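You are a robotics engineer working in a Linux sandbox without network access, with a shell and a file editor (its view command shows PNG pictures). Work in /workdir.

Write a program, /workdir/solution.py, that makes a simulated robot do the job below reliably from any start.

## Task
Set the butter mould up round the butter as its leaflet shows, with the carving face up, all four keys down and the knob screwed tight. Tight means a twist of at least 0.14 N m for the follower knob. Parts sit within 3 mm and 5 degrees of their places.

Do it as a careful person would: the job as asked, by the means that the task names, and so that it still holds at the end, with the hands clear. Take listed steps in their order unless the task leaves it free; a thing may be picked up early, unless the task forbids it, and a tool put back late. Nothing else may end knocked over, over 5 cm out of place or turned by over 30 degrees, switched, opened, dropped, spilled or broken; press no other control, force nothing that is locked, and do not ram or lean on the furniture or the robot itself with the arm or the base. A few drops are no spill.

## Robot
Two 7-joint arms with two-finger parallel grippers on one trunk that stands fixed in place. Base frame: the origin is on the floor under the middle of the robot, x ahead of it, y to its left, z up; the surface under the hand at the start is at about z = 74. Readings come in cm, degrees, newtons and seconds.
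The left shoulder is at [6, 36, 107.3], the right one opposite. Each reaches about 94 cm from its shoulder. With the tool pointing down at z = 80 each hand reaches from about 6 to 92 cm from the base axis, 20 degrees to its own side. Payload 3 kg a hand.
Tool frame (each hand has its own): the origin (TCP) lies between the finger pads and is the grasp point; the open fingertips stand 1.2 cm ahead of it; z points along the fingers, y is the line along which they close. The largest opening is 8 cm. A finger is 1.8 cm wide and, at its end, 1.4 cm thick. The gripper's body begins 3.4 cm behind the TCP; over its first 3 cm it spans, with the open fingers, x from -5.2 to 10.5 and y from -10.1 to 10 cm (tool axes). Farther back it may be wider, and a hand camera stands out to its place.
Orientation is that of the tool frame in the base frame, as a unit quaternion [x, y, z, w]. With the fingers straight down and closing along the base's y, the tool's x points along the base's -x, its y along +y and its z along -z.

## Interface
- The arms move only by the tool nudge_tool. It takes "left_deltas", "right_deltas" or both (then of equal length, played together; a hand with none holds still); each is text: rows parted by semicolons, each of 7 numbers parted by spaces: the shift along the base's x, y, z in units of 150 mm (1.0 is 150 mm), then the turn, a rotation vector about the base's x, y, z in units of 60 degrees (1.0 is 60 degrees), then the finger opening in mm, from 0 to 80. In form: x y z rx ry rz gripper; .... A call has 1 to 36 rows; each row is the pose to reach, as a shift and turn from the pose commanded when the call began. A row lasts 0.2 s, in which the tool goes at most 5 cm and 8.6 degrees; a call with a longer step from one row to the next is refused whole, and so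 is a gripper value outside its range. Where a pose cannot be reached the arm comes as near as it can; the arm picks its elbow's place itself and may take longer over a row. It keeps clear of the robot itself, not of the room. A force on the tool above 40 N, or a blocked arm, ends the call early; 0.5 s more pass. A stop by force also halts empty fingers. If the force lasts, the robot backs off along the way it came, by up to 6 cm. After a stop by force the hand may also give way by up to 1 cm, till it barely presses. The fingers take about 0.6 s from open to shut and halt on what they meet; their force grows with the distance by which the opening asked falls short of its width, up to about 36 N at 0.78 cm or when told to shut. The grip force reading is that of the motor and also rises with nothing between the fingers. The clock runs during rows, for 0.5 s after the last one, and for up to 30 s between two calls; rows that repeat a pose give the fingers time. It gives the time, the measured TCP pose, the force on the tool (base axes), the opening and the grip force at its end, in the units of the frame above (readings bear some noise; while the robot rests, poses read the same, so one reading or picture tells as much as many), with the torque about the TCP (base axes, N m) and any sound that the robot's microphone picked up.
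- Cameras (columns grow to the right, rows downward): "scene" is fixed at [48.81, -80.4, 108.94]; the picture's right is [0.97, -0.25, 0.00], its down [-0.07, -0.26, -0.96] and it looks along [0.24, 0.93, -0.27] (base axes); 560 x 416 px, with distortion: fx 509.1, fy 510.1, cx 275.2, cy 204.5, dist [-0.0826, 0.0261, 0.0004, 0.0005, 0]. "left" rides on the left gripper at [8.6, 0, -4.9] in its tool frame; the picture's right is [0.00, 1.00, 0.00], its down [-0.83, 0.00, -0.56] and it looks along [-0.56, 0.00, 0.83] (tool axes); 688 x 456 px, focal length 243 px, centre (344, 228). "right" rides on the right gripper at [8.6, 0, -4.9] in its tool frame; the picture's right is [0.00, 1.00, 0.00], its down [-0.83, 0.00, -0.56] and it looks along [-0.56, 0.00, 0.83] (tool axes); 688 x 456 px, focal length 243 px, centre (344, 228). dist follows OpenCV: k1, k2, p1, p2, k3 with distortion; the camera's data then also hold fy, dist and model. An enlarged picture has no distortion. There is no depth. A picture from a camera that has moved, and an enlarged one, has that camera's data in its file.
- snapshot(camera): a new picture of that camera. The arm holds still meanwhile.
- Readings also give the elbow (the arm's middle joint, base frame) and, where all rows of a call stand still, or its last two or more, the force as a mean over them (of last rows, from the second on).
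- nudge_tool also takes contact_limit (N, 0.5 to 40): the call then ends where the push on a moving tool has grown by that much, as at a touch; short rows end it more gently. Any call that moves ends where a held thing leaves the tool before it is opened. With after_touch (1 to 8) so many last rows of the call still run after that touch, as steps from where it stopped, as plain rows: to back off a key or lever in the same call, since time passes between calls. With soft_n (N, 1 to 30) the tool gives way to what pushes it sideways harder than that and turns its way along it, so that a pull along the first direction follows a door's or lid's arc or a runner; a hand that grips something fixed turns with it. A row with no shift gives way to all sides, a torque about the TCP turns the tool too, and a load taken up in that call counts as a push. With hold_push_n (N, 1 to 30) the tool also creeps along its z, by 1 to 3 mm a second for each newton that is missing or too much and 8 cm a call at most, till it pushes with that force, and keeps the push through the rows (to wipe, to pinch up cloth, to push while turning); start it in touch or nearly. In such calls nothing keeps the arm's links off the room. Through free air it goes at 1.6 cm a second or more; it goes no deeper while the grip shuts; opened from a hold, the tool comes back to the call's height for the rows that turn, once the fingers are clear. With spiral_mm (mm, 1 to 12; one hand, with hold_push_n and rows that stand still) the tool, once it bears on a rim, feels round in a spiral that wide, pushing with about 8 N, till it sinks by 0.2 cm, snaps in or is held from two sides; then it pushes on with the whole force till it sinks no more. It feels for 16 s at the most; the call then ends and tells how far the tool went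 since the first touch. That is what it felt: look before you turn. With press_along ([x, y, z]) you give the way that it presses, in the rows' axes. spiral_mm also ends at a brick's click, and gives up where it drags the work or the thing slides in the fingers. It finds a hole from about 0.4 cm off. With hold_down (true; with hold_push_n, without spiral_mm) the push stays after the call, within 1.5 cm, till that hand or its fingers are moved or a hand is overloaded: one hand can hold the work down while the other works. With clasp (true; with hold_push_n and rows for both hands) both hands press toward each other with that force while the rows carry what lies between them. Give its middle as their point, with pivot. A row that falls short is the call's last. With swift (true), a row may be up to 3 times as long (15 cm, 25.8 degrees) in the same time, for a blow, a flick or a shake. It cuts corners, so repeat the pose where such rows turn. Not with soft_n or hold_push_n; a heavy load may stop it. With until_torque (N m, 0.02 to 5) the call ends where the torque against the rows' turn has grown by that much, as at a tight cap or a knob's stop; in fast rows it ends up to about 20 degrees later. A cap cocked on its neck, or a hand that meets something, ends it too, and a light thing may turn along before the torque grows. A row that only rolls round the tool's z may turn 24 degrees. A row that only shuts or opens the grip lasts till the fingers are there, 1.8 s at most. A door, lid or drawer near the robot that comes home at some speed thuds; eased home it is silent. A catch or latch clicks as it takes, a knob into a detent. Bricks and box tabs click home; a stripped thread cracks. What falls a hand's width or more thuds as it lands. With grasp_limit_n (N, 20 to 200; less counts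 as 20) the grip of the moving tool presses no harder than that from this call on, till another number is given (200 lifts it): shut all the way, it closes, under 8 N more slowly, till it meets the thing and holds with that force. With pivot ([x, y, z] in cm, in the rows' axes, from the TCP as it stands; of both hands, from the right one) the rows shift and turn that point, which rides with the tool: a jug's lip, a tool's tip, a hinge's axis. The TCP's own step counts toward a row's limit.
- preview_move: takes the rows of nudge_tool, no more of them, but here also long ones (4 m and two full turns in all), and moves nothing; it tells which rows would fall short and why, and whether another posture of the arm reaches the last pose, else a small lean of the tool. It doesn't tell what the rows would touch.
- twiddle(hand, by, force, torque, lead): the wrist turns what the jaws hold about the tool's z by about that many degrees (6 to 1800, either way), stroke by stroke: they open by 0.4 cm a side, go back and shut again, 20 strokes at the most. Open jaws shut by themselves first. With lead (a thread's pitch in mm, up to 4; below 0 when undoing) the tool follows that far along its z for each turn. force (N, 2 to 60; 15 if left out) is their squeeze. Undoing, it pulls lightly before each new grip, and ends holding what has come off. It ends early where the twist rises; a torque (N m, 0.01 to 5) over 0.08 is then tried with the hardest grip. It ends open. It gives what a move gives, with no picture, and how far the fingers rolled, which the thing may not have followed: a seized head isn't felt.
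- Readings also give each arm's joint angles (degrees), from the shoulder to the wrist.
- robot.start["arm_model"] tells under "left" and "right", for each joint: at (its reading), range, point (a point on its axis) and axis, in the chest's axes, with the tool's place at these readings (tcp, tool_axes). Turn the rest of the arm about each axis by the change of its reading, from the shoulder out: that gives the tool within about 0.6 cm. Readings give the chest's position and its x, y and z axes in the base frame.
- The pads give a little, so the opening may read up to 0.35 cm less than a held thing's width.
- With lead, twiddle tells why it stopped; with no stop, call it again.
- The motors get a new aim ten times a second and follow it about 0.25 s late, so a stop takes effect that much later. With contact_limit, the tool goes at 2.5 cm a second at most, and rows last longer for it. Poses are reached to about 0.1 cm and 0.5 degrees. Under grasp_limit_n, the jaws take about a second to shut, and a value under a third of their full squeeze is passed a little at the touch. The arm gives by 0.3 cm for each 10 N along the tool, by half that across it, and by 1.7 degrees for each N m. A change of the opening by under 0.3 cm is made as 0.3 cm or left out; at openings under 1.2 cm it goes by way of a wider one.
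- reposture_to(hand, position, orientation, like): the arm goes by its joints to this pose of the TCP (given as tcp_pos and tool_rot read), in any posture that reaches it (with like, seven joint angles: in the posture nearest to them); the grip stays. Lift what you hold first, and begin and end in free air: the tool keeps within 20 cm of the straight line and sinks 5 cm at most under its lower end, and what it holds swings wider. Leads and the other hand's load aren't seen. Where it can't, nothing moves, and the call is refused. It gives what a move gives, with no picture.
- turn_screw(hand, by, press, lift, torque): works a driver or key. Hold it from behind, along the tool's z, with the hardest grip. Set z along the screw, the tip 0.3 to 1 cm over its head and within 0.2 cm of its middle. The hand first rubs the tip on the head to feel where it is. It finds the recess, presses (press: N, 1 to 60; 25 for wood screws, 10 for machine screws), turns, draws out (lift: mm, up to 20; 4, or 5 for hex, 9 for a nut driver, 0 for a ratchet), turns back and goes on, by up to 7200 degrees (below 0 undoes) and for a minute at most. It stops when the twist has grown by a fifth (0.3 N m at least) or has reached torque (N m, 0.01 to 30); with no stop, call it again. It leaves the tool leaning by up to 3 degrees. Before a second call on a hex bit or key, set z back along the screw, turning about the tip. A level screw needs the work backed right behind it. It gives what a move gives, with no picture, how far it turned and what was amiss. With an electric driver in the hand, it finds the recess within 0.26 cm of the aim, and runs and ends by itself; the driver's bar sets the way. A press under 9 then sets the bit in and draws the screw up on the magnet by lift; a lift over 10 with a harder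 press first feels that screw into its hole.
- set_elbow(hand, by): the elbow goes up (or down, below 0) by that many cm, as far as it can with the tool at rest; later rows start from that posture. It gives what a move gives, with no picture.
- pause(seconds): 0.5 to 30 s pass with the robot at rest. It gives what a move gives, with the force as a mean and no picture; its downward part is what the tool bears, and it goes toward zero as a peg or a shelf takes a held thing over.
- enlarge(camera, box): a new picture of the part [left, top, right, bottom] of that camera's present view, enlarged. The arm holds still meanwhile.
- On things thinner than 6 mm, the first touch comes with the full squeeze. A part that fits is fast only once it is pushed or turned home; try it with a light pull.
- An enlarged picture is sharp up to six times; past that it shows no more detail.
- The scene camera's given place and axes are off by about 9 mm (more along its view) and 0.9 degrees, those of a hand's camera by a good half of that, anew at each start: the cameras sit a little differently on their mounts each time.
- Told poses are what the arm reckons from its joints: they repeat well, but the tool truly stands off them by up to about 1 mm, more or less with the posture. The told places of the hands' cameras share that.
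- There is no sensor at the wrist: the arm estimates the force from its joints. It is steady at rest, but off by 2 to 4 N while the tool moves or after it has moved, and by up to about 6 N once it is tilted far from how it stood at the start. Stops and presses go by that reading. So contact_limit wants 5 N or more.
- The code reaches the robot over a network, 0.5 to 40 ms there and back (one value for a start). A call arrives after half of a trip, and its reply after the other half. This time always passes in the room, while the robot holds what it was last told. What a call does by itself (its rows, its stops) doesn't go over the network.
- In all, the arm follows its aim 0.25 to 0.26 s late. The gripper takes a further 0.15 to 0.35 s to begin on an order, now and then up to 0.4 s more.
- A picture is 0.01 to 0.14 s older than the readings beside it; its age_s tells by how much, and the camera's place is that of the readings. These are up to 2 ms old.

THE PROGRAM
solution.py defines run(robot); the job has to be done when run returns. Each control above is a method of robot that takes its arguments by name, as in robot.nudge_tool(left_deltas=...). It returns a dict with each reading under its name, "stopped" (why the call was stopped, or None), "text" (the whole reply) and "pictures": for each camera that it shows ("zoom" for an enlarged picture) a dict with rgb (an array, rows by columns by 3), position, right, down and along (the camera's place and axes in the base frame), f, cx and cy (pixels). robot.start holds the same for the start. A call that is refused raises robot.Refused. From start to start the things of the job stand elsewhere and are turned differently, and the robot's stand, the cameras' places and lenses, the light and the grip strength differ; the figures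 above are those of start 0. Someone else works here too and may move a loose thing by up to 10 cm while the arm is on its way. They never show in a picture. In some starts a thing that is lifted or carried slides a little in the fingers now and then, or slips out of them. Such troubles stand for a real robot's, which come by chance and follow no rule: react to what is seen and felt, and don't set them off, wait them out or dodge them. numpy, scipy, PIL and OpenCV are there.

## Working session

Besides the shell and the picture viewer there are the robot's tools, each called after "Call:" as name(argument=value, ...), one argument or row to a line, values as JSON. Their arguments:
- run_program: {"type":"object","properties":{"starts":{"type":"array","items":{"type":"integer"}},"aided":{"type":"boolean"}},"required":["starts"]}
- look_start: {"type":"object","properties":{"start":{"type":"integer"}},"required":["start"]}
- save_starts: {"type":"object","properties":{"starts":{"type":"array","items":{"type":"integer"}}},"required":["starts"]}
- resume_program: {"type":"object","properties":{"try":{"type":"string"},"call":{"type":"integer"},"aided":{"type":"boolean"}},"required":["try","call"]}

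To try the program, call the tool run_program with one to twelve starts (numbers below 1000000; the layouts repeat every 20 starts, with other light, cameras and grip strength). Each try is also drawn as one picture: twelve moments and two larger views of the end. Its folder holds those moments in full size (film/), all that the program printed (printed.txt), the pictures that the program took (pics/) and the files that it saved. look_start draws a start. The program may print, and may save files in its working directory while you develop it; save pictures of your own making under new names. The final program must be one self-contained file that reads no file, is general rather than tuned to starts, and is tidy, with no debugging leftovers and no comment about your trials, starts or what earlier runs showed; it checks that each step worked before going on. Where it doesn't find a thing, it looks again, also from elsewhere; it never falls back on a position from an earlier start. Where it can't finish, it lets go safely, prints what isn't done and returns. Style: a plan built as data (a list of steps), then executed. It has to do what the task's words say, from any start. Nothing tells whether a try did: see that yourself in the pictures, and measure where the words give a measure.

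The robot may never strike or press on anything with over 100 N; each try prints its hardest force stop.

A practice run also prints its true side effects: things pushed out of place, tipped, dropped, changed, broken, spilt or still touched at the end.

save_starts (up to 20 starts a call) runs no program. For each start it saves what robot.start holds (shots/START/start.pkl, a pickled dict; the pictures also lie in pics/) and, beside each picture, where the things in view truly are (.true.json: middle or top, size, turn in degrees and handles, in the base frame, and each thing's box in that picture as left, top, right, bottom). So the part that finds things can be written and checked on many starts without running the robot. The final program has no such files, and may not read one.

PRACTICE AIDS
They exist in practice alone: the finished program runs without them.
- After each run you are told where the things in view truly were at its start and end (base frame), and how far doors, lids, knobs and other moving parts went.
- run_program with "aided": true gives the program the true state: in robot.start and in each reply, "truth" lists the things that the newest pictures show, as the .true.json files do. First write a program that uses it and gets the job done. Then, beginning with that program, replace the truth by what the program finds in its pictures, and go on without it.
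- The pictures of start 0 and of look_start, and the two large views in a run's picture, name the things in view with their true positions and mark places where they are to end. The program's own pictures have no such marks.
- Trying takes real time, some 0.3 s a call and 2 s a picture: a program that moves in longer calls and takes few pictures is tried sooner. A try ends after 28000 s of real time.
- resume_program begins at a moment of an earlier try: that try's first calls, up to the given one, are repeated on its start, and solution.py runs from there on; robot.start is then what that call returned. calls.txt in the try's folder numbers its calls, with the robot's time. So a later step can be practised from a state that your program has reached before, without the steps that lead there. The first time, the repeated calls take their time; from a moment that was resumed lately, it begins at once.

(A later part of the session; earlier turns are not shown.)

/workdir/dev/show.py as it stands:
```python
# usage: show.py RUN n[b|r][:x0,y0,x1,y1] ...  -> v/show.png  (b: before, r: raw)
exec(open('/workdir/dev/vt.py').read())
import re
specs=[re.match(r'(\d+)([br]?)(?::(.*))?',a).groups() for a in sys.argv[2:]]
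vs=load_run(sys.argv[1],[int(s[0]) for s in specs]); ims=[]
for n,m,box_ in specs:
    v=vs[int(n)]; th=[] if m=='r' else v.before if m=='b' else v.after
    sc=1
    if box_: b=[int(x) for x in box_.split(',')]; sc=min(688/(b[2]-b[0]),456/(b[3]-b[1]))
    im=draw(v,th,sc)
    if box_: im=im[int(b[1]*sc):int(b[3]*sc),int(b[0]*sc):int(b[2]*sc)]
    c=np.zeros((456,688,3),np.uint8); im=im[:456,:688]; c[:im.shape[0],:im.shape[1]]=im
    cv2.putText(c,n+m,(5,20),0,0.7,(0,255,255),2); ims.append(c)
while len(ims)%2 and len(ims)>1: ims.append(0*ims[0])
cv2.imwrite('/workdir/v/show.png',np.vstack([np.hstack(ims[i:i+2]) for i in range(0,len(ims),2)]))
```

Call:
run_program(
  starts=[161,180,181,184,185,186,188,190],
  aided=true,
)

```text
start 161: the program ran to its end; ended at 1092 s after 493 calls; force stops 0; side effects: none; picture: runs/071_start161/film.png
truly, at the start (base frame, cm): mould sole middle [65.7, -5.8, 75.4], turned 96.0 degrees; mould end middle [64.9, 32.1, 78.5], turned -87.0 degrees; mould side middle [77.3, 23.6, 78.0], turned -87.0 degrees; mould end middle [65.2, 26.1, 78.5], turned -87.0 degrees; mould side middle [82.8, 23.9, 78.0], turned -87.0 degrees; mould key middle [71.0, 19.8, 77.2], turned -87.0 degrees; mould key middle [71.2, 13.8, 77.2], turned -87.0 degrees; mould key middle [66.0, 19.6, 77.2], turned -87.0 degrees; mould key middle [66.2, 13.6, 77.2], turned -87.0 degrees; carved print plate middle [71.0, -31.0, 75.8], turned -90.0 degrees; butter block middle [88.3, -29.5, 76.7], turned -90.0 degrees; mould follower middle [56.7, -34.7, 76.8], turned 110.0 degrees; follower knob middle [51.4, 16.8, 75.8], turned 152.0 degrees; mould parts board middle [71.0, -31.0, 74.6], turned -90.0 degrees; mould rack middle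 [70.8, 23.3, 74.9], turned -87.0 degrees; striped shirt middle [72.2, 49.6, 77.0], its own corners (two of the hem, then the upper outer ends) [[73.3, 46.4, 74.9], [74.0, 49.0, 74.1], [80.8, 55.4, 74.1], [62.2, 46.9, 74.2]], the middle of its top edge [70.5, 53.9, 74.2], 21% lying open
truly, at the end (base frame, cm): mould sole middle [61.0, -7.9, 75.4], turned 78.0 degrees; mould end middle [62.7, -0.2, 79.5], turned 78.0 degrees; mould side middle [64.7, -8.8, 80.0], turned -103.0 degrees; mould end middle [59.3, -15.6, 79.5], turned 78.0 degrees; mould side middle [57.3, -7.2, 80.0], turned -102.0 degrees; mould key middle [57.9, 0.9, 82.0], turned 78.0 degrees; mould key middle [67.5, -1.3, 82.0], turned -103.0 degrees; mould key middle [54.5, -14.6, 82.0], turned 78.0 degrees; mould key middle [64.1, -16.7, 82.0], turned -103.0 degrees; carved print plate middle [61.0, -7.9, 77.1], turned -102.0 degrees; butter block middle [61.0, -7.9, 79.8], turned -102.0 degrees; mould follower middle [61.0, -7.9, 83.5], turned 79.0 degrees; follower knob middle [61.0, -7.9, 86.7], turned -47.0 degrees; striped shirt middle [72.2, 49.6, 77.0], its own corners (two of the hem, then the upper outer ends) [[73.3, 46.4, 74.9], [74.0, 49.0, 74.1], [80.8, 55.4, 74.1], [62.2, 46.9, 74.2]], the middle of its top edge [70.5, 53.9, 74.2], 21% lying open; mould parts board middle [71.0, -31.0, 74.6], turned -90.0 degrees; mould rack middle [70.8, 23.3, 74.9], turned -87.0 degrees
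The mould is set up.

start 180: the program ran to its end; ended at 560 s after 203 calls; force stops 1, the hardest at 40 N; side effects: bm print is still touched; picture: runs/071_start180/film.png
truly, at the start (base frame, cm): mould sole middle [74.6, -0.9, 75.4], turned -90.0 degrees; mould end middle [65.7, 34.4, 78.5], turned -91.0 degrees; mould side middle [77.6, 25.3, 78.0], turned -91.0 degrees; mould end middle [65.6, 28.4, 78.5], turned -91.0 degrees; mould side middle [83.1, 25.2, 78.0], turned -91.0 degrees; mould key middle [71.1, 21.8, 77.2], turned -91.0 degrees; mould key middle [71.0, 15.8, 77.2], turned -91.0 degrees; mould key middle [66.1, 21.9, 77.2], turned -91.0 degrees; mould key middle [66.0, 15.9, 77.2], turned -91.0 degrees; carved print plate middle [71.3, -25.4, 75.8], turned -89.0 degrees; butter block middle [79.2, -21.8, 77.4], turned -93.0 degrees; mould follower middle [56.5, -28.2, 76.8], turned -39.0 degrees; follower knob middle [60.2, 16.2, 77.6], turned 74.0 degrees; mould rack middle [71.1, 25.3, 74.9], turned -91.0 degrees; mould parts board middle [71.3, -25.4, 74.6], turned -89.0 degrees; striped shirt middle [72.2, 54.6, 77.0], its own corners (two of the hem, then the upper outer ends) [[73.3, 51.4, 74.9], [74.0, 54.0, 74.1], [80.8, 60.4, 74.1], [62.2, 51.9, 74.2]], the middle of its top edge [70.5, 58.9, 74.2], 21% lying open
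truly, at the end (base frame, cm): mould sole middle [66.0, -1.6, 75.4], turned -99.0 degrees; mould end middle [67.2, 6.2, 79.5], turned 81.0 degrees; mould side middle [77.6, 25.3, 78.0], turned -91.0 degrees; mould end middle [64.8, -9.4, 79.5], turned 81.0 degrees; mould side middle [83.1, 25.2, 78.0], turned -91.0 degrees; mould key middle [71.1, 21.8, 77.2], turned -91.0 degrees; mould key middle [71.0, 15.8, 77.2], turned -91.0 degrees; mould key middle [66.1, 21.9, 77.2], turned -91.0 degrees; mould key middle [66.0, 15.9, 77.2], turned -91.0 degrees; carved print plate middle [57.7, -44.0, 104.8], turned -179.0 degrees; butter block middle [79.2, -21.8, 77.4], turned -93.0 degrees; mould follower middle [56.5, -28.2, 76.8], turned -39.0 degrees; follower knob middle [60.4, 16.2, 77.6], turned 12.0 degrees; striped shirt middle [72.2, 54.6, 77.0], its own corners (two of the hem, then the upper outer ends) [[73.3, 51.4, 74.9], [74.0, 54.0, 74.1], [80.8, 60.4, 74.1], [62.2, 51.9, 74.2]], the middle of its top edge [70.5, 58.9, 74.2], 21% lying open; mould rack middle [71.1, 25.3, 74.9], turned -91.0 degrees; mould parts board middle [71.3, -25.4, 74.6], turned -89.0 degrees
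fit part end 0: the left hand stopped in row 21 (left hand): the held thing left the tool; the commanded pose is now the measured one
fit part plate 0: there is no room to lay the plate down
fit part plate 0: there is no room to lay the plate down
fit part plate 0: there is no room to lay the plate down
fit part plate 0: there is no room to lay the plate down
fit part plate 0: there is no room to lay the plate down
Not done: fit part plate 0; fit part butter 0; hang on tenons side 0; slide home side 0; hang on tenons side 1; slide home side 1; fit part key 0; fit part key 1; fit part key 2; fit part key 3; fit part follower 0; fit part knob 0; inspect

start 181: the program ran to its end; ended at 1080 s after 476 calls; force stops 0; side effects: none; picture: runs/071_start181/film.png
truly, at the start (base frame, cm): mould sole middle [65.7, -5.8, 75.4], turned 96.0 degrees; mould end middle [64.9, 32.1, 78.5], turned -87.0 degrees; mould side middle [77.3, 23.6, 78.0], turned -87.0 degrees; mould end middle [65.2, 26.1, 78.5], turned -87.0 degrees; mould side middle [82.8, 23.9, 78.0], turned -87.0 degrees; mould key middle [71.0, 19.8, 77.2], turned -87.0 degrees; mould key middle [71.2, 13.8, 77.2], turned -87.0 degrees; mould key middle [66.0, 19.6, 77.2], turned -87.0 degrees; mould key middle [66.2, 13.6, 77.2], turned -87.0 degrees; carved print plate middle [71.0, -31.0, 75.8], turned -90.0 degrees; butter block middle [88.3, -29.5, 76.7], turned -90.0 degrees; mould follower middle [56.7, -34.7, 76.8], turned 110.0 degrees; follower knob middle [51.4, 16.8, 75.8], turned 152.0 degrees; mould parts board middle [71.0, -31.0, 74.6], turned -90.0 degrees; mould rack middle [70.8, 23.3, 74.9], turned -87.0 degrees; striped shirt middle [72.2, 49.6, 77.0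], its own corners (two of the hem, then the upper outer ends) [[73.3, 46.4, 74.9], [74.0, 49.0, 74.1], [80.8, 55.4, 74.1], [62.2, 46.9, 74.2]], the middle of its top edge [70.5, 53.9, 74.2], 21% lying open
truly, at the end (base frame, cm): mould sole middle [61.1, -7.1, 75.4], turned 85.0 degrees; mould end middle [61.8, 0.8, 80.2], turned 85.0 degrees; mould side middle [65.0, -7.3, 80.1], turned -95.0 degrees; mould end middle [60.6, -15.0, 79.6], turned 85.0 degrees; mould side middle [57.4, -6.7, 80.7], turned -95.0 degrees; mould key middle [41.8, 16.1, 74.4], turned -89.0 degrees; mould key middle [66.9, 0.4, 82.1], turned -95.0 degrees; mould key middle [55.8, -14.6, 82.3], turned 85.0 degrees; mould key middle [65.6, -15.4, 82.0], turned -95.0 degrees; carved print plate middle [61.1, -7.0, 77.1], turned -95.0 degrees; butter block middle [61.1, -7.1, 79.8], turned -95.0 degrees; mould follower middle [56.7, -34.7, 76.8], turned 110.0 degrees; follower knob middle [51.4, 16.8, 75.8], turned 152.0 degrees; striped shirt middle [72.2, 49.6, 77.0], its own corners (two of the hem, then the upper outer ends) [[73.3, 46.4, 74.9], [74.0, 49.0, 74.1], [80.8, 55.4, 74.1], [62.2, 46.9, 74.2]], the middle of its top edge [70.5, 53.9, 74.2], 21% lying open; mould parts board middle [71.0, -31.0, 74.6], turned -90.0 degrees; mould rack middle [70.8, 23.3, 74.9], turned -87.0 degrees
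fit part butter 0: the butter has slipped out
fit part key 3: the mould is not where it was
fit part key 3: the mould is not where it was
fit part key 3: the mould is not where it was
fit part key 3: the mould is not where it was
fit part key 3: the mould is not where it was
Not done: fit part key 3; fit part follower 0; fit part knob 0; inspect

start 184: the program ran to its end; ended at 1237 s after 546 calls; force stops 2, the hardest at 40 N; side effects: none; picture: runs/071_start184/film.png
truly, at the start (base frame, cm): mould sole middle [69.1, -0.3, 75.4], turned -86.0 degrees; mould end middle [62.7, 38.7, 78.5], turned -99.0 degrees; mould side middle [73.2, 28.0, 78.0], turned -99.0 degrees; mould end middle [61.8, 32.8, 78.5], turned -99.0 degrees; mould side middle [78.6, 27.1, 78.0], turned -99.0 degrees; mould key middle [66.2, 25.5, 77.2], turned -99.0 degrees; mould key middle [65.3, 19.6, 77.2], turned -99.0 degrees; mould key middle [61.3, 26.3, 77.2], turned -99.0 degrees; mould key middle [60.4, 20.3, 77.2], turned -99.0 degrees; carved print plate middle [67.7, -22.3, 75.8], turned 93.0 degrees; butter block middle [78.1, -30.4, 77.4], turned 77.0 degrees; mould follower middle [54.5, -31.3, 76.8], turned -122.0 degrees; follower knob middle [49.5, 34.3, 75.7], turned -153.0 degrees; mould rack middle [66.8, 29.0, 74.9], turned -99.0 degrees; mould parts board middle [66.4, -25.5, 74.6], turned -88.0 degrees; striped shirt middle [67.1, 54.6, 77.0], its own corners (two of the hem, then the upper outer ends) [[68.3, 51.4, 74.9], [69.0, 54.0, 74.1], [75.8, 60.4, 74.1], [57.2, 51.9, 74.2]], the middle of its top edge [65.5, 59.0, 74.2], 21% lying open
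truly, at the end (base frame, cm): mould sole middle [66.4, -0.8, 75.4], turned -96.0 degrees; mould end middle [67.3, 7.1, 79.5], turned -97.0 degrees; mould side middle [70.2, -1.3, 80.0], turned -97.0 degrees; mould end middle [65.4, -8.6, 79.5], turned 83.0 degrees; mould side middle [62.6, -0.4, 80.0], turned -97.0 degrees; mould key middle [62.4, 7.6, 82.0], turned 83.0 degrees; mould key middle [72.2, 6.5, 82.0], turned -97.0 degrees; mould key middle [60.5, -8.1, 82.0], turned 83.0 degrees; mould key middle [70.3, -9.1, 82.0], turned -97.0 degrees; carved print plate middle [66.4, -0.7, 77.1], turned 84.0 degrees; butter block middle [66.3, -0.8, 79.8], turned 84.0 degrees; mould follower middle [66.4, -0.8, 83.5], turned -95.0 degrees; follower knob middle [66.4, -0.8, 86.7], turned -18.0 degrees; striped shirt middle [67.1, 54.6, 77.0], its own corners (two of the hem, then the upper outer ends) [[68.3, 51.4, 74.9], [69.0, 54.0, 74.1], [75.8, 60.4, 74.1], [57.2, 51.9, 74.2]], the middle of its top edge [65.5, 59.0, 74.2], 21% lying open; mould rack middle [66.7, 28.9, 74.9], turned -99.0 degrees; mould parts board middle [66.4, -25.5, 74.6], turned -88.0 degrees
bring sole near: the sole does not slide into reach
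The mould is set up.

start 185: the program ran to its end; ended at 1243 s after 540 calls; force stops 7, the hardest at 40 N; side effects: none; picture: runs/071_start185/film.png
truly, at the start (base frame, cm): mould sole middle [72.1, -8.1, 75.4], turned -88.0 degrees; mould end middle [65.5, 31.0, 78.5], turned -90.0 degrees; mould side middle [77.5, 22.0, 78.0], turned -90.0 degrees; mould end middle [65.5, 25.0, 78.5], turned -90.0 degrees; mould side middle [83.0, 22.0, 78.0], turned -90.0 degrees; mould key middle [71.0, 18.5, 77.2], turned -90.0 degrees; mould key middle [71.0, 12.5, 77.2], turned -90.0 degrees; mould key middle [66.0, 18.5, 77.2], turned -90.0 degrees; mould key middle [66.0, 12.5, 77.2], turned -90.0 degrees; carved print plate middle [73.4, -36.3, 75.8], turned -81.0 degrees; butter block middle [83.2, -34.7, 77.4], turned -81.0 degrees; mould follower middle [54.1, -31.1, 76.4], turned 34.0 degrees; follower knob middle [52.0, 16.8, 75.7], turned -127.0 degrees; mould parts board middle [73.4, -36.3, 74.6], turned -81.0 degrees; mould rack middle [71.0, 22.0, 74.9], turned -90.0 degrees; striped shirt middle [72.2, 49.6, 77.0], its own corners (two of the hem, then the upper outer ends) [[73.3, 46.4, 74.9], [74.0, 49.0, 74.1], [80.8, 55.4, 74.1], [62.2, 46.9, 74.2]], the middle of its top edge [70.5, 53.9, 74.2], 21% lying open
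truly, at the end (base frame, cm): mould sole middle [60.5, -8.8, 75.4], turned -118.0 degrees; mould end middle [64.2, -1.9, 79.5], turned 62.0 degrees; mould side middle [63.8, -10.7, 80.0], turned -118.0 degrees; mould end middle [56.7, -15.8, 79.5], turned 62.0 degrees; mould side middle [57.1, -7.0, 80.0], turned -118.0 degrees; mould key middle [59.9, 0.5, 82.0], turned 62.0 degrees; mould key middle [68.5, -4.2, 82.0], turned -118.0 degrees; mould key middle [52.4, -13.4, 82.0], turned 62.0 degrees; mould key middle [61.1, -18.1, 82.0], turned -118.0 degrees; carved print plate middle [60.5, -8.8, 77.1], turned -118.0 degrees; butter block middle [60.5, -8.8, 79.8], turned -118.0 degrees; mould follower middle [60.4, -8.9, 83.5], turned 61.0 degrees; follower knob middle [60.4, -8.9, 86.7], turned -62.0 degrees; striped shirt middle [72.2, 49.6, 77.0], its own corners (two of the hem, then the upper outer ends) [[73.3, 46.4, 74.9], [74.0, 49.0, 74.1], [80.8, 55.4, 74.1], [62.2, 46.9, 74.2]], the middle of its top edge [70.5, 53.9, 74.2], 21% lying open; mould parts board middle [73.4, -36.3, 74.6], turned -81.0 degrees; mould rack middle [71.0, 22.0, 74.9], turned -90.0 degrees
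bring sole near: the right hand stopped in row 1 (right hand): the force on the tool passed its limit at 40 N (the readings are from after the stop); the commanded pose is now the measured one
The mould is set up.

start 186: the program ran to its end; ended at 1002 s after 441 calls; force stops 0; side effects: none; picture: runs/071_start186/film.png
truly, at the start (base frame, cm): mould sole middle [70.0, 4.6, 75.4], turned -85.0 degrees; mould end middle [60.3, 42.1, 78.5], turned -87.0 degrees; mould side middle [72.8, 33.8, 78.0], turned -87.0 degrees; mould end middle [60.6, 36.1, 78.5], turned -87.0 degrees; mould side middle [78.3, 34.1, 78.0], turned -87.0 degrees; mould key middle [66.5, 29.9, 77.2], turned -87.0 degrees; mould key middle [66.8, 23.9, 77.2], turned -87.0 degrees; mould key middle [61.5, 29.7, 77.2], turned -87.0 degrees; mould key middle [61.8, 23.7, 77.2], turned -87.0 degrees; carved print plate middle [65.7, -20.9, 75.8], turned -93.0 degrees; butter block middle [82.7, -27.4, 76.7], turned 88.0 degrees; mould follower middle [47.9, -19.3, 76.4], turned -60.0 degrees; follower knob middle [46.6, 30.7, 75.7], turned -29.0 degrees; mould parts board middle [65.7, -20.9, 74.6], turned -93.0 degrees; mould rack middle [66.3, 33.4, 74.9], turned -87.0 degrees; striped shirt middle [67.1, 59.6, 77.0], its own corners (two of the hem, then the upper outer ends) [[68.3, 56.4, 74.9], [69.0, 59.0, 74.1], [75.8, 65.4, 74.1], [57.2, 56.9, 74.2]], the middle of its top edge [65.5, 64.0, 74.2], 21% lying open
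truly, at the end (base frame, cm): mould sole middle [69.3, 5.0, 75.4], turned -82.0 degrees; mould end middle [68.3, 12.8, 79.5], turned 97.0 degrees; mould side middle [73.1, 5.5, 80.0], turned -83.0 degrees; mould end middle [70.4, -2.9, 79.5], turned 97.0 degrees; mould side middle [65.6, 4.5, 80.0], turned -83.0 degrees; mould key middle [63.4, 12.1, 82.0], turned 97.0 degrees; mould key middle [73.2, 13.4, 82.0], turned -83.0 degrees; mould key middle [65.5, -3.5, 82.0], turned 97.0 degrees; mould key middle [75.2, -2.2, 82.0], turned -83.0 degrees; carved print plate middle [69.3, 5.0, 77.1], turned -82.0 degrees; butter block middle [69.3, 4.9, 79.8], turned 98.0 degrees; mould follower middle [69.3, 5.0, 83.5], turned -82.0 degrees; follower knob middle [69.3, 5.0, 86.7], turned -34.0 degrees; mould rack middle [66.3, 33.3, 74.9], turned -87.0 degrees; striped shirt middle [67.1, 59.6, 77.0], its own corners (two of the hem, then the upper outer ends) [[68.3, 56.4, 74.9], [69.0, 59.0, 74.1], [75.8, 65.4, 74.1], [57.2, 56.9, 74.2]], the middle of its top edge [65.5, 64.0, 74.2], 21% lying open; mould parts board middle [65.7, -20.8, 74.6], turned -93.0 degrees
The mould is set up.

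start 188: the program ran to its end; ended at 1687 s after 499 calls; force stops 0; side effects: none; picture: runs/071_start188/film.png
truly, at the start (base frame, cm): mould sole middle [67.6, -1.6, 75.4], turned -87.0 degrees; mould end middle [60.6, 35.1, 78.5], turned -92.0 degrees; mould side middle [72.2, 25.6, 78.0], turned -92.0 degrees; mould end middle [60.4, 29.1, 78.5], turned -92.0 degrees; mould side middle [77.7, 25.4, 78.0], turned -92.0 degrees; mould key middle [65.6, 22.4, 77.2], turned -92.0 degrees; mould key middle [65.3, 16.4, 77.2], turned -92.0 degrees; mould key middle [60.6, 22.6, 77.2], turned -92.0 degrees; mould key middle [60.3, 16.6, 77.2], turned -92.0 degrees; carved print plate middle [67.7, -35.9, 75.8], turned 80.0 degrees; butter block middle [78.8, -28.6, 77.4], turned 94.0 degrees; mould follower middle [52.2, -30.2, 76.8], turned -115.0 degrees; follower knob middle [45.8, 24.6, 75.6], turned -160.0 degrees; mould parts board middle [67.1, -28.3, 74.6], turned -85.0 degrees; mould rack middle [65.7, 25.9, 74.9], turned -92.0 degrees; striped shirt middle [67.2, 54.6, 77.0], its own corners (two of the hem, then the upper outer ends) [[68.3, 51.4, 74.9], [69.0, 54.0, 74.1], [75.8, 60.4, 74.1], [57.2, 51.9, 74.2]], the middle of its top edge [65.5, 58.9, 74.2], 21% lying open
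truly, at the end (base frame, cm): mould sole middle [64.5, -2.4, 75.4], turned -88.0 degrees; mould end middle [40.2, -4.0, 77.7], turned 90.0 degrees; mould side middle [44.0, -11.9, 78.1], turned -90.0 degrees; mould end middle [40.3, -19.8, 77.7], turned 90.0 degrees; mould side middle [36.2, -11.9, 78.1], turned -88.0 degrees; mould key middle [65.6, 22.2, 77.2], turned -92.0 degrees; mould key middle [46.3, 12.0, 74.4], turned 90.0 degrees; mould key middle [35.4, -19.8, 80.2], turned 92.0 degrees; mould key middle [45.2, -19.8, 80.2], turned -90.0 degrees; carved print plate middle [64.5, -2.3, 77.1], turned 92.0 degrees; butter block middle [64.5, -2.4, 79.8], turned 92.0 degrees; mould follower middle [52.2, -30.2, 76.8], turned -115.0 degrees; follower knob middle [45.8, 24.6, 75.6], turned -160.0 degrees; striped shirt middle [67.2, 54.6, 77.0], its own corners (two of the hem, then the upper outer ends) [[68.3, 51.4, 74.9], [69.0, 54.0, 74.1], [75.8, 60.4, 74.1], [57.2, 51.9, 74.2]], the middle of its top edge [65.5, 58.9, 74.2], 21% lying open; mould parts board middle [67.1, -28.3, 74.6], turned -85.0 degrees; mould rack middle [65.7, 25.7, 74.9], turned -92.0 degrees
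fit part key 2: the mould is not where it was
hang on tenons side 0: the mould is not where it was
hang on tenons side 0: the left hand did not get where it was sent
hang on tenons side 0: the sole cannot be found
hang on tenons side 0: the left hand did not get where it was sent
Not done: hang on tenons side 0; slide home side 0; fit part key 2; fit part key 3; fit part follower 0; fit part knob 0; inspect

start 190: the program ran to its end; ended at 1723 s after 758 calls; force stops 1, the hardest at 40 N; side effects: none; picture: runs/071_start190/film.png
truly, at the start (base frame, cm): mould sole middle [76.6, 10.1, 75.4], turned -99.0 degrees; mould end middle [68.6, 49.0, 78.5], turned -97.0 degrees; mould side middle [79.3, 38.5, 78.0], turned -97.0 degrees; mould end middle [67.8, 43.0, 78.5], turned -97.0 degrees; mould side middle [84.8, 37.8, 78.0], turned -97.0 degrees; mould key middle [72.4, 35.9, 77.2], turned -97.0 degrees; mould key middle [71.7, 29.9, 77.2], turned -97.0 degrees; mould key middle [67.5, 36.5, 77.2], turned -97.0 degrees; mould key middle [66.7, 30.6, 77.2], turned -97.0 degrees; carved print plate middle [67.7, -21.7, 75.8], turned 98.0 degrees; butter block middle [85.8, -17.8, 77.4], turned -179.0 degrees; mould follower middle [54.5, -13.5, 76.4], turned -60.0 degrees; follower knob middle [60.1, 32.3, 77.6], turned -148.0 degrees; mould parts board middle [72.1, -17.2, 74.6], turned -88.0 degrees; mould rack middle [72.9, 39.3, 74.9], turned -97.0 degrees
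truly, at the end (base frame, cm): mould sole middle [69.8, 10.2, 75.4], turned -81.0 degrees; mould end middle [68.5, 18.1, 79.5], turned -81.0 degrees; mould side middle [73.6, 10.9, 80.0], turned -81.0 degrees; mould end middle [71.1, 2.5, 79.5], turned -81.0 degrees; mould side middle [66.0, 9.7, 80.0], turned -81.0 degrees; mould key middle [63.7, 17.2, 82.0], turned 99.0 degrees; mould key middle [73.4, 18.8, 82.0], turned -81.0 degrees; mould key middle [66.2, 1.7, 82.0], turned 99.0 degrees; mould key middle [76.0, 3.2, 82.0], turned -81.0 degrees; carved print plate middle [69.8, 10.3, 77.1], turned 99.0 degrees; butter block middle [69.7, 10.1, 79.8], turned -80.0 degrees; mould follower middle [69.8, 10.3, 83.5], turned -80.0 degrees; follower knob middle [69.8, 10.3, 86.7], turned 153.0 degrees; mould rack middle [72.9, 39.3, 74.9], turned -97.0 degrees; striped shirt middle [72.2, 64.6, 77.0], its own corners (two of the hem, then the upper outer ends) [[73.3, 61.4, 74.9], [74.0, 64.0, 74.1], [80.8, 70.4, 74.1], [62.2, 61.9, 74.2]], the middle of its top edge [70.5, 68.9, 74.2], 21% lying open
bring sole near: the sole does not slide into reach
bring sole near: the sole does not slide into reach
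bring sole near: the sole does not slide into reach
fit part key 1: the left hand stopped in row 10 (left hand): the held thing left the tool; the commanded pose is now the measured one
fit part follower 0: the follower does not come free
The mould is set up.
```

```bash
cd /workdir; grep -n 'fit_part key 3' -A26 runs/071_start181/log.txt | head -30 | cut -c1-200
```

```text
235: > fit_part key 3 call 392 t 744.0
236-  choose_pick key@[70.93 19.74 77.17]/-87/t0 [left,G(p[0.  0.  5.4] z[ 0.  0. -1.] y[1. 0. 0.] w2.2 r0 o4.800000000000001)] J[  58.61    0.11   39.59 -162.55] 
237-  confirm v104 True key@[70.88 19.68 77.2 ]/-87/t1 step[-0.07 -0.04  0.03 -0.    0.    0.04] rac 18/19 key 55/58 true[ 0.12  0.12 -0.  ] 
238-  confirm v105 True key@[70.9  19.71 77.2 ]/-87/t1 step[ 0.02  0.04 -0.01  0.01  0.   -0.01] rac 13/14 key 53/58 true[0.1  0.09 0.  ] 
239-  grip left 0.00 gap 2.15 N 32.0
240-  measure_hold v106 tcp[0.   0.   5.35] lean[ 0.01  0.   -1.  ] key 53/54 true[ 0.11  0.03 -0.03] 
241-  measure_hold v107 tcp[-0.01  0.04  5.37] lean[ 0.01 -0.01 -1.  ] key 49/54 true[ 0.08  0.09 -0.01] 
242-  confirm v107 True sole@[61.1  -7.13 75.41]/85/t0 step[ 0.07 -0.01  0.04  0.03 -0.06  0.1 ] sol 18/20 end 33/37 end 65/81 pla 1/1 but 38/41 sid 60/65 sid 94/136 key 25/26 key 10/11 true[-0.    0.
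243-  measure off[-0.01  0.05  6.    0.83  0.22  0.21] F[ 0.5 -0.6 -0.5] ae[0.01 0.   0.06] 
244-  measure_hold v108 tcp[0.01 0.6  5.46] lean[ 0.01 -0.21 -0.98] key 32/63 true[-0.02  0.03  0.2 ] 
245-  confirm v108 True sole@[61.14 -7.13 75.4 ]/85/t0 step[ 0.03 -0.   -0.02 -0.01 -0.01  0.03] sol 14/15 end 11/12 end 34/46 but 26/26 sid 43/46 sid 91/117 key 13/14 key 23/23 true[-0.04  0.03  0.  
246-  measure off[-0.05  0.62  3.17 12.03 -0.37  0.01] F[-0.2 -0.3  0.1] ae[-0.01 -0.02 -0.06] 
247-     * left [56.31  1.32 86.03] F [0.1, 0.8, -1.3] gap 2.15 31.8 ['stopped in row 21 (left hand): touch']
248-  measure_hold v109 tcp[-0.01  0.4   5.42] lean[ 0.   -0.19 -0.98] key 34/39 true[-0.08  0.    0.08] 
249-  confirm v109 True sole@[61.09 -7.08 75.38]/85/t0 step[-0.05  0.05 -0.02 -0.04 -0.06  0.03] sol 12/12 end 3/4 end 38/49 but 21/21 sid 35/39 sid 86/99 key 10/10 key 20/21 true[ 0.01 -0.02  0.02] 
250-  measure off[ 0.03  0.04  1.46 -1.41 -0.18 -0.24] F[ 0.1  0.8 -1.3] ae[-0.01  0.01 -0.  ] 
251-  measure_hold v110 tcp[-0.06  0.11  5.72] lean[ 0.01  0.06 -1.  ] key 25/62 true[-0.48  0.1   0.25] 
252-  confirm v110 False sole@[61.09 -7.08 75.38]/85/t0 step[-0.04 -0.03  0.01  0.02  0.08  0.15] sol 8/15 end 3/11 end 13/66 but 29/33 sid 8/50 sid 31/121 key 11/14 key 8/8 true[ 0.01 -0.02  0.02] 
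253-  !! measure the mould is not where it was
254- > recover call 412 t 782.2
255-  > inspect call 413 t 787.1
256-   examine [v111,v112] sole@[61.29 -7.23 75.44]/85/t0 sol 236/282 end 120/201 end 77/236 but 67/88 sid 197/271 sid 111/282 key 66/72 key 45/77 key 65/78 true[-0.19  0.13 -0.04] (29s)
257-   misfit [v111,v112] 0.24 [ 0.03 -0.01  0.14 -0.41  2.5   0.08] end 152/198 true[-0.13  0.18  0.03] 
258-   misfit [v111,v112] 0.35 [ 0.07  0.02 -0.01  0.48  0.58  0.82] end 85/234 true[-0.26  0.27  0.66] 
259-   misfit [v111,v112] 0.07 [-0.07 -0.05 -0.   -0.52  0.19 -0.59] but 73/88 true[-0.13  0.16 -0.04] 
260-   misfit [v111,v112] 0.26 [-0.03  0.14  0.    0.61  4.2   0.75] sid 215/259 true[-0.11  0.13  0.07] 
261-   misfit [v111,v112] 0.24 [-0.08  0.25  0.2   2.04  1.5   0.34] sid 157/274 true[-0.09  0.08  0.56] 
--
265: > fit_part key 3 call 419 t 804.4
266-  measure_hold v113 tcp[-0.01  0.32  5.42] lean[ 0.   -0.15 -0.99] key 23/68 true[-0.02  0.    0.16] 
```

```bash
cd /workdir && grep -n 'fit_part key 2' -A42 runs/071_start188/log.txt | head -44 | cut -c1-200
```

```text
187: > fit_part key 2 call 294 t 600.5
188-  choose_pick key@[65.32 16.23 77.19]/-92/t0 [left,G(p[0.  0.  5.4] z[ 0.  0. -1.] y[1. 0. 0.] w2.2 r-4 o4.8499999999999925)] J[  53.87    7.82   32.73 -171.08] 
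189-  confirm v83 True key@[65.3  16.26 77.19]/-92/t1 step[ 0.    0.01  0.    0.02 -0.02 -0.01] rac 20/21 key 50/58 key 53/59 true[0.1  0.04 0.01] 
190-  confirm v84 True key@[65.26 16.28 77.2 ]/-92/t0 step[-0.06  0.03  0.   -0.01  0.01  0.1 ] rac 33/35 key 54/60 key 54/60 true[0.14 0.02 0.  ] 
191-  grip left 0.00 gap 2.16 N 20.7
192-  grip left 0.00 gap 2.13 N 40.7
193-  measure_hold v85 tcp[ 0.   -0.04  5.38] lean[ 0.02  0.01 -1.  ] key 53/54 true[0.04 0.08 0.04] 
194-  measure_hold v86 tcp[-0.   -0.05  5.38] lean[ 0.02  0.   -1.  ] key 46/49 true[ 0.    0.01 -0.06] 
195-  confirm v86 True sole@[64.38 -2.44 75.43]/91/t0 step[-0.05 -0.04  0.02  0.1   0.04 -0.17] sol 19/22 end 19/25 end 60/79 but 35/39 sid 105/126 sid 45/59 key 5/7 key 16/17 true[ 0.12  0.04 -0.03] 
196-  measure off[ 0.13 -0.05  6.03 -0.46 -0.51 -0.18] F[0.2 0.2 0.5] ae[-0.02  0.02  0.05] 
197-  measure_hold v87 tcp[-0.02  0.44  5.38] lean[ 0.03 -0.22 -0.98] key 28/63 true[-0.07  0.02  0.03] 
198-  confirm v87 True sole@[64.38 -2.44 75.42]/92/t0 step[ 0.01 -0.   -0.01  0.01 -0.01  0.08] sol 16/17 end 5/6 end 31/43 but 23/23 sid 91/112 sid 37/46 key 9/10 true[ 0.12  0.04 -0.02] 
199-  measure off[  0.03  -0.72   3.32 -12.71   0.19   0.25] F[0.2 0.4 0. ] ae[ 0.01  0.01 -0.03] 
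200-     * left [69.61  5.54 86.11] F [1.6, -0.1, -0.3] gap 2.11 40.2 ['stopped in row 22 (left hand): touch']
201-  measure_hold v88 tcp[-0.06  0.35  5.47] lean[ 0.02 -0.19 -0.98] key 35/40 true[ 0.18 -0.02  0.08] 
202-  confirm v88 True sole@[64.43 -2.4  75.41]/92/t0 step[ 0.05  0.04 -0.01 -0.06  0.05  0.01] sol 13/14 end 1/2 end 39/53 but 19/19 sid 86/101 sid 33/36 key 7/8 true[ 0.07 -0.   -0.01] 
203-  measure off[-0.02 -0.02  1.42  1.44  1.09 -0.43] F[ 1.6 -0.1 -0.3] ae[ 0.03  0.05 -0.03] 
204-  measure_hold v89 tcp[-0.02 -0.27  5.27] lean[ 0.01 -0.02 -1.  ] key 31/63 true[-0.03  0.04 -0.14] 
205-  confirm v89 False sole@[64.43 -2.4  75.41]/92/t0 step[-0.27 -0.16 -0.03  0.03 -0.08  1.81] sol 3/16 end 3/8 end 11/65 but 22/32 sid 29/111 sid 9/45 key 9/11 true[ 0.07 -0.   -0.01] 
206-  !! measure the mould is not where it was
207- > recover call 315 t 642.2
208-  > inspect call 317 t 648.3
209-   examine [v90,v91] sole@[64.49 -2.43 75.38]/92/t0 sol 226/279 end 137/218 end 53/244 pla 2/9 but 85/89 sid 106/287 sid 232/286 key 65/78 key 26/69 true[0.01 0.03 0.02] (31s)
210-   misfit [v90,v91] 0.16 [ 0.02 -0.02  0.14  0.72 -1.16 -0.42] end 178/226 true[-0.04  0.09 -0.01] 
211-   misfit [v90,v91] 0.31 [ 0.09 -0.1   0.06  0.37 -1.62 -0.55] end 107/257 true[0.14 0.15 0.56] 
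212-   misfit [v90,v91] 0.05 [-0.01  0.05 -0.    0.02  0.2   0.22] but 83/85 true[-0.08 -0.02  0.02] 
213-   misfit [v90,v91] 0.69 [ 0.4   0.19  0.69  3.54 -4.12 -0.72] sid 251/292 true[-0.06  0.03  0.04] 
214-   misfit [v90,v91] 0.20 [ 0.06  0.03  0.04  0.02 -3.41 -0.08] sid 230/288 true[-0.03 -0.   -0.  ] 
215-   misfit [v90,v91] 0.36 [-0.07 -0.09  0.27  1.02 -2.6  -0.33] key 79/84 true[0.02 0.04 0.04] 
216-   misfit [v90,v91] 0.23 [-0.14 -0.03  0.01  1.17 -1.54  0.02] key 70/75 true[ 0.01  0.04 -0.07] 
217-   examine [v92,v93] sole@[64.49 -2.43 75.43]/91/t0 sol 208/280 end 153/222 end 90/269 pla 1/1 but 99/112 sid 85/291 sid 234/273 key 55/75 key 55/60 true[ 0.01  0.03 -0.03] (29s)
218-   misfit [v92,v93] 0.64 [ 0.39  0.19  0.63  3.63 -3.98 -0.76] sid 258/300 true[-0.06  0.04  0.05] 
219- > hang_on_tenons side 0 call 329 t 712.4
220-  > put_down left call 329 t 712.4
221-      * left [44.3  11.96 79.39] F [0.8, -0.2, 1.9] gap 2.11 40.6 ['stopped in row 11 (left hand): touch']
222-   grip left 3.10 gap 3.12 N 0.1
223-  examine [v94,v95] side@[68.39 -2.33 80.7 ]/91/t6 sid 238/284 true[-0.09  0.03 -0.  ] 
224-  choose_pick side@[68.39 -2.33 80.7 ]/91/t6 [right,G(p[0.   0.   6.05] z[ 0.  0. -1.] y[0. 1. 0.] w1.4 r0 o3.0)] J[ 59.94   1.67  38.13 -63.72] 
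225-  confirm v96 True side@[68.4  -2.33 80.69]/91/t6 step[ 0.01 -0.   -0.01  0.   -0.04  0.01] sid 319/369 true[-0.1   0.03  0.01] 
226-  confirm v97 True side@[68.39 -2.33 80.7 ]/91/t6 step[-0.01  0.01  0.01  0.06 -0.    0.02] sid 317/367 true[-0.09  0.03  0.  ] 
227-  grip right 0.00 gap 1.36 N 42.1
228-  measure_hold v98 tcp[-0.01  0.01  5.98] lean[ 0. -0. -1.] sid 48/56 true[-0.11  0.07  0.06] 
229-  measure_hold v99 tcp[-0.02  0.    5.98] lean[ 0. -0. -1.] sid 47/56 true[-0.06  0.11  0.04] 
```

```bash
cd /workdir && python3 dev/show.py 071_start181 107 108 108b 108r; cat v/hold2.py
```

```text
exec(open('/workdir/dev/vt.py').read())
import sys,collections
runs=sys.argv[2:]; kinds=sys.argv[1].split(',')
def mk(l):
    T=l['told']; m=Mount(); m.error=l['mount']; m.known=True
    pic=dict(right=T[:3,0],down=T[:3,1],along=T[:3,2],position=T[:3,3],f=l['f'],cx=l['middle'][0]+0.5,cy=l['middle'][1]+0.5,rgb=cv2.imdecode(l['rgb'],1))
    return View(pic,m,fingers(l['tool'],l['gap'])+[(PALM,backed(l['tool'],0.3))]+gripper(l['otool'],l['ogap']))
class H: pass
shares=[]
_sf=share_found
def share_found(*a):
    r=_sf(*a); shares.append(r); return r
n=collections.Counter()
for run in runs:
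  for d in sorted(glob.glob('/workdir/runs/%s*'%run)):
    f=open(d+'/log.pkl','rb'); hold=None; last=None
    while True:
        try: l=pickle.load(f)
        except Exception: break
        if l.get('held') is None or not l['truth']: last=None if l.get('held') is None and False else last; continue
        kind=l['before'][l['held']][0]
        if kind not in kinds: continue
        things=[Thing(k,T) for k,T in l['before']]; j=job_from(things); part=things[l['held']]
        if part.kind=='butter': pass
        h=H(); h.held=part; h.tool=l['tool']; h.gap=l['gap']; h.grip_force=5; h.width=5.4 if kind=='butter' and l['gap']>4.6 else l['gap']; h.has_lost_hold=False
        h.hold=inv(h.tool)@part.T
        if last and last[0]==(l['held'],l['hand']) and l['tag']-last[1]<4 and kind=='butter': h.hold=last[2]; part.T=h.tool@h.hold
        old=Thing(kind,l['after'][l['held']][1])
        c=[np.array(t['centre']) for t in l['truth'] if KIND.get(t['name'])==kind]
        if not c: continue
        c=min(c,key=lambda q:size(q-old.centre)); shares.clear(); t0=time.time()
        try: j.measure_hold(h,mk(l)); msg=''
        except Trouble as e: msg='TROUBLE'
        last=((l['held'],l['hand']),l['tag'],h.hold)
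        eo,en=size(c-old.centre),size(c-part.centre); n[kind]+=1; n[kind+'+']+=len(shares)>2
        if max(eo,en)>0.25 and size(old.centre-part.centre)>0.1 or msg or (kind=='butter' and en>0.25):
            print(d[-12:],l['tag'],kind,'old %.2f new %.2f'%(eo,en),inv(h.tool)[:3,:3]@(c-part.centre),'first %.2f best %.2f'%(shares[0],max(shares)) if shares else '',msg,'%.0fs'%(time.time()-t0),flush=True)
print(n)
```

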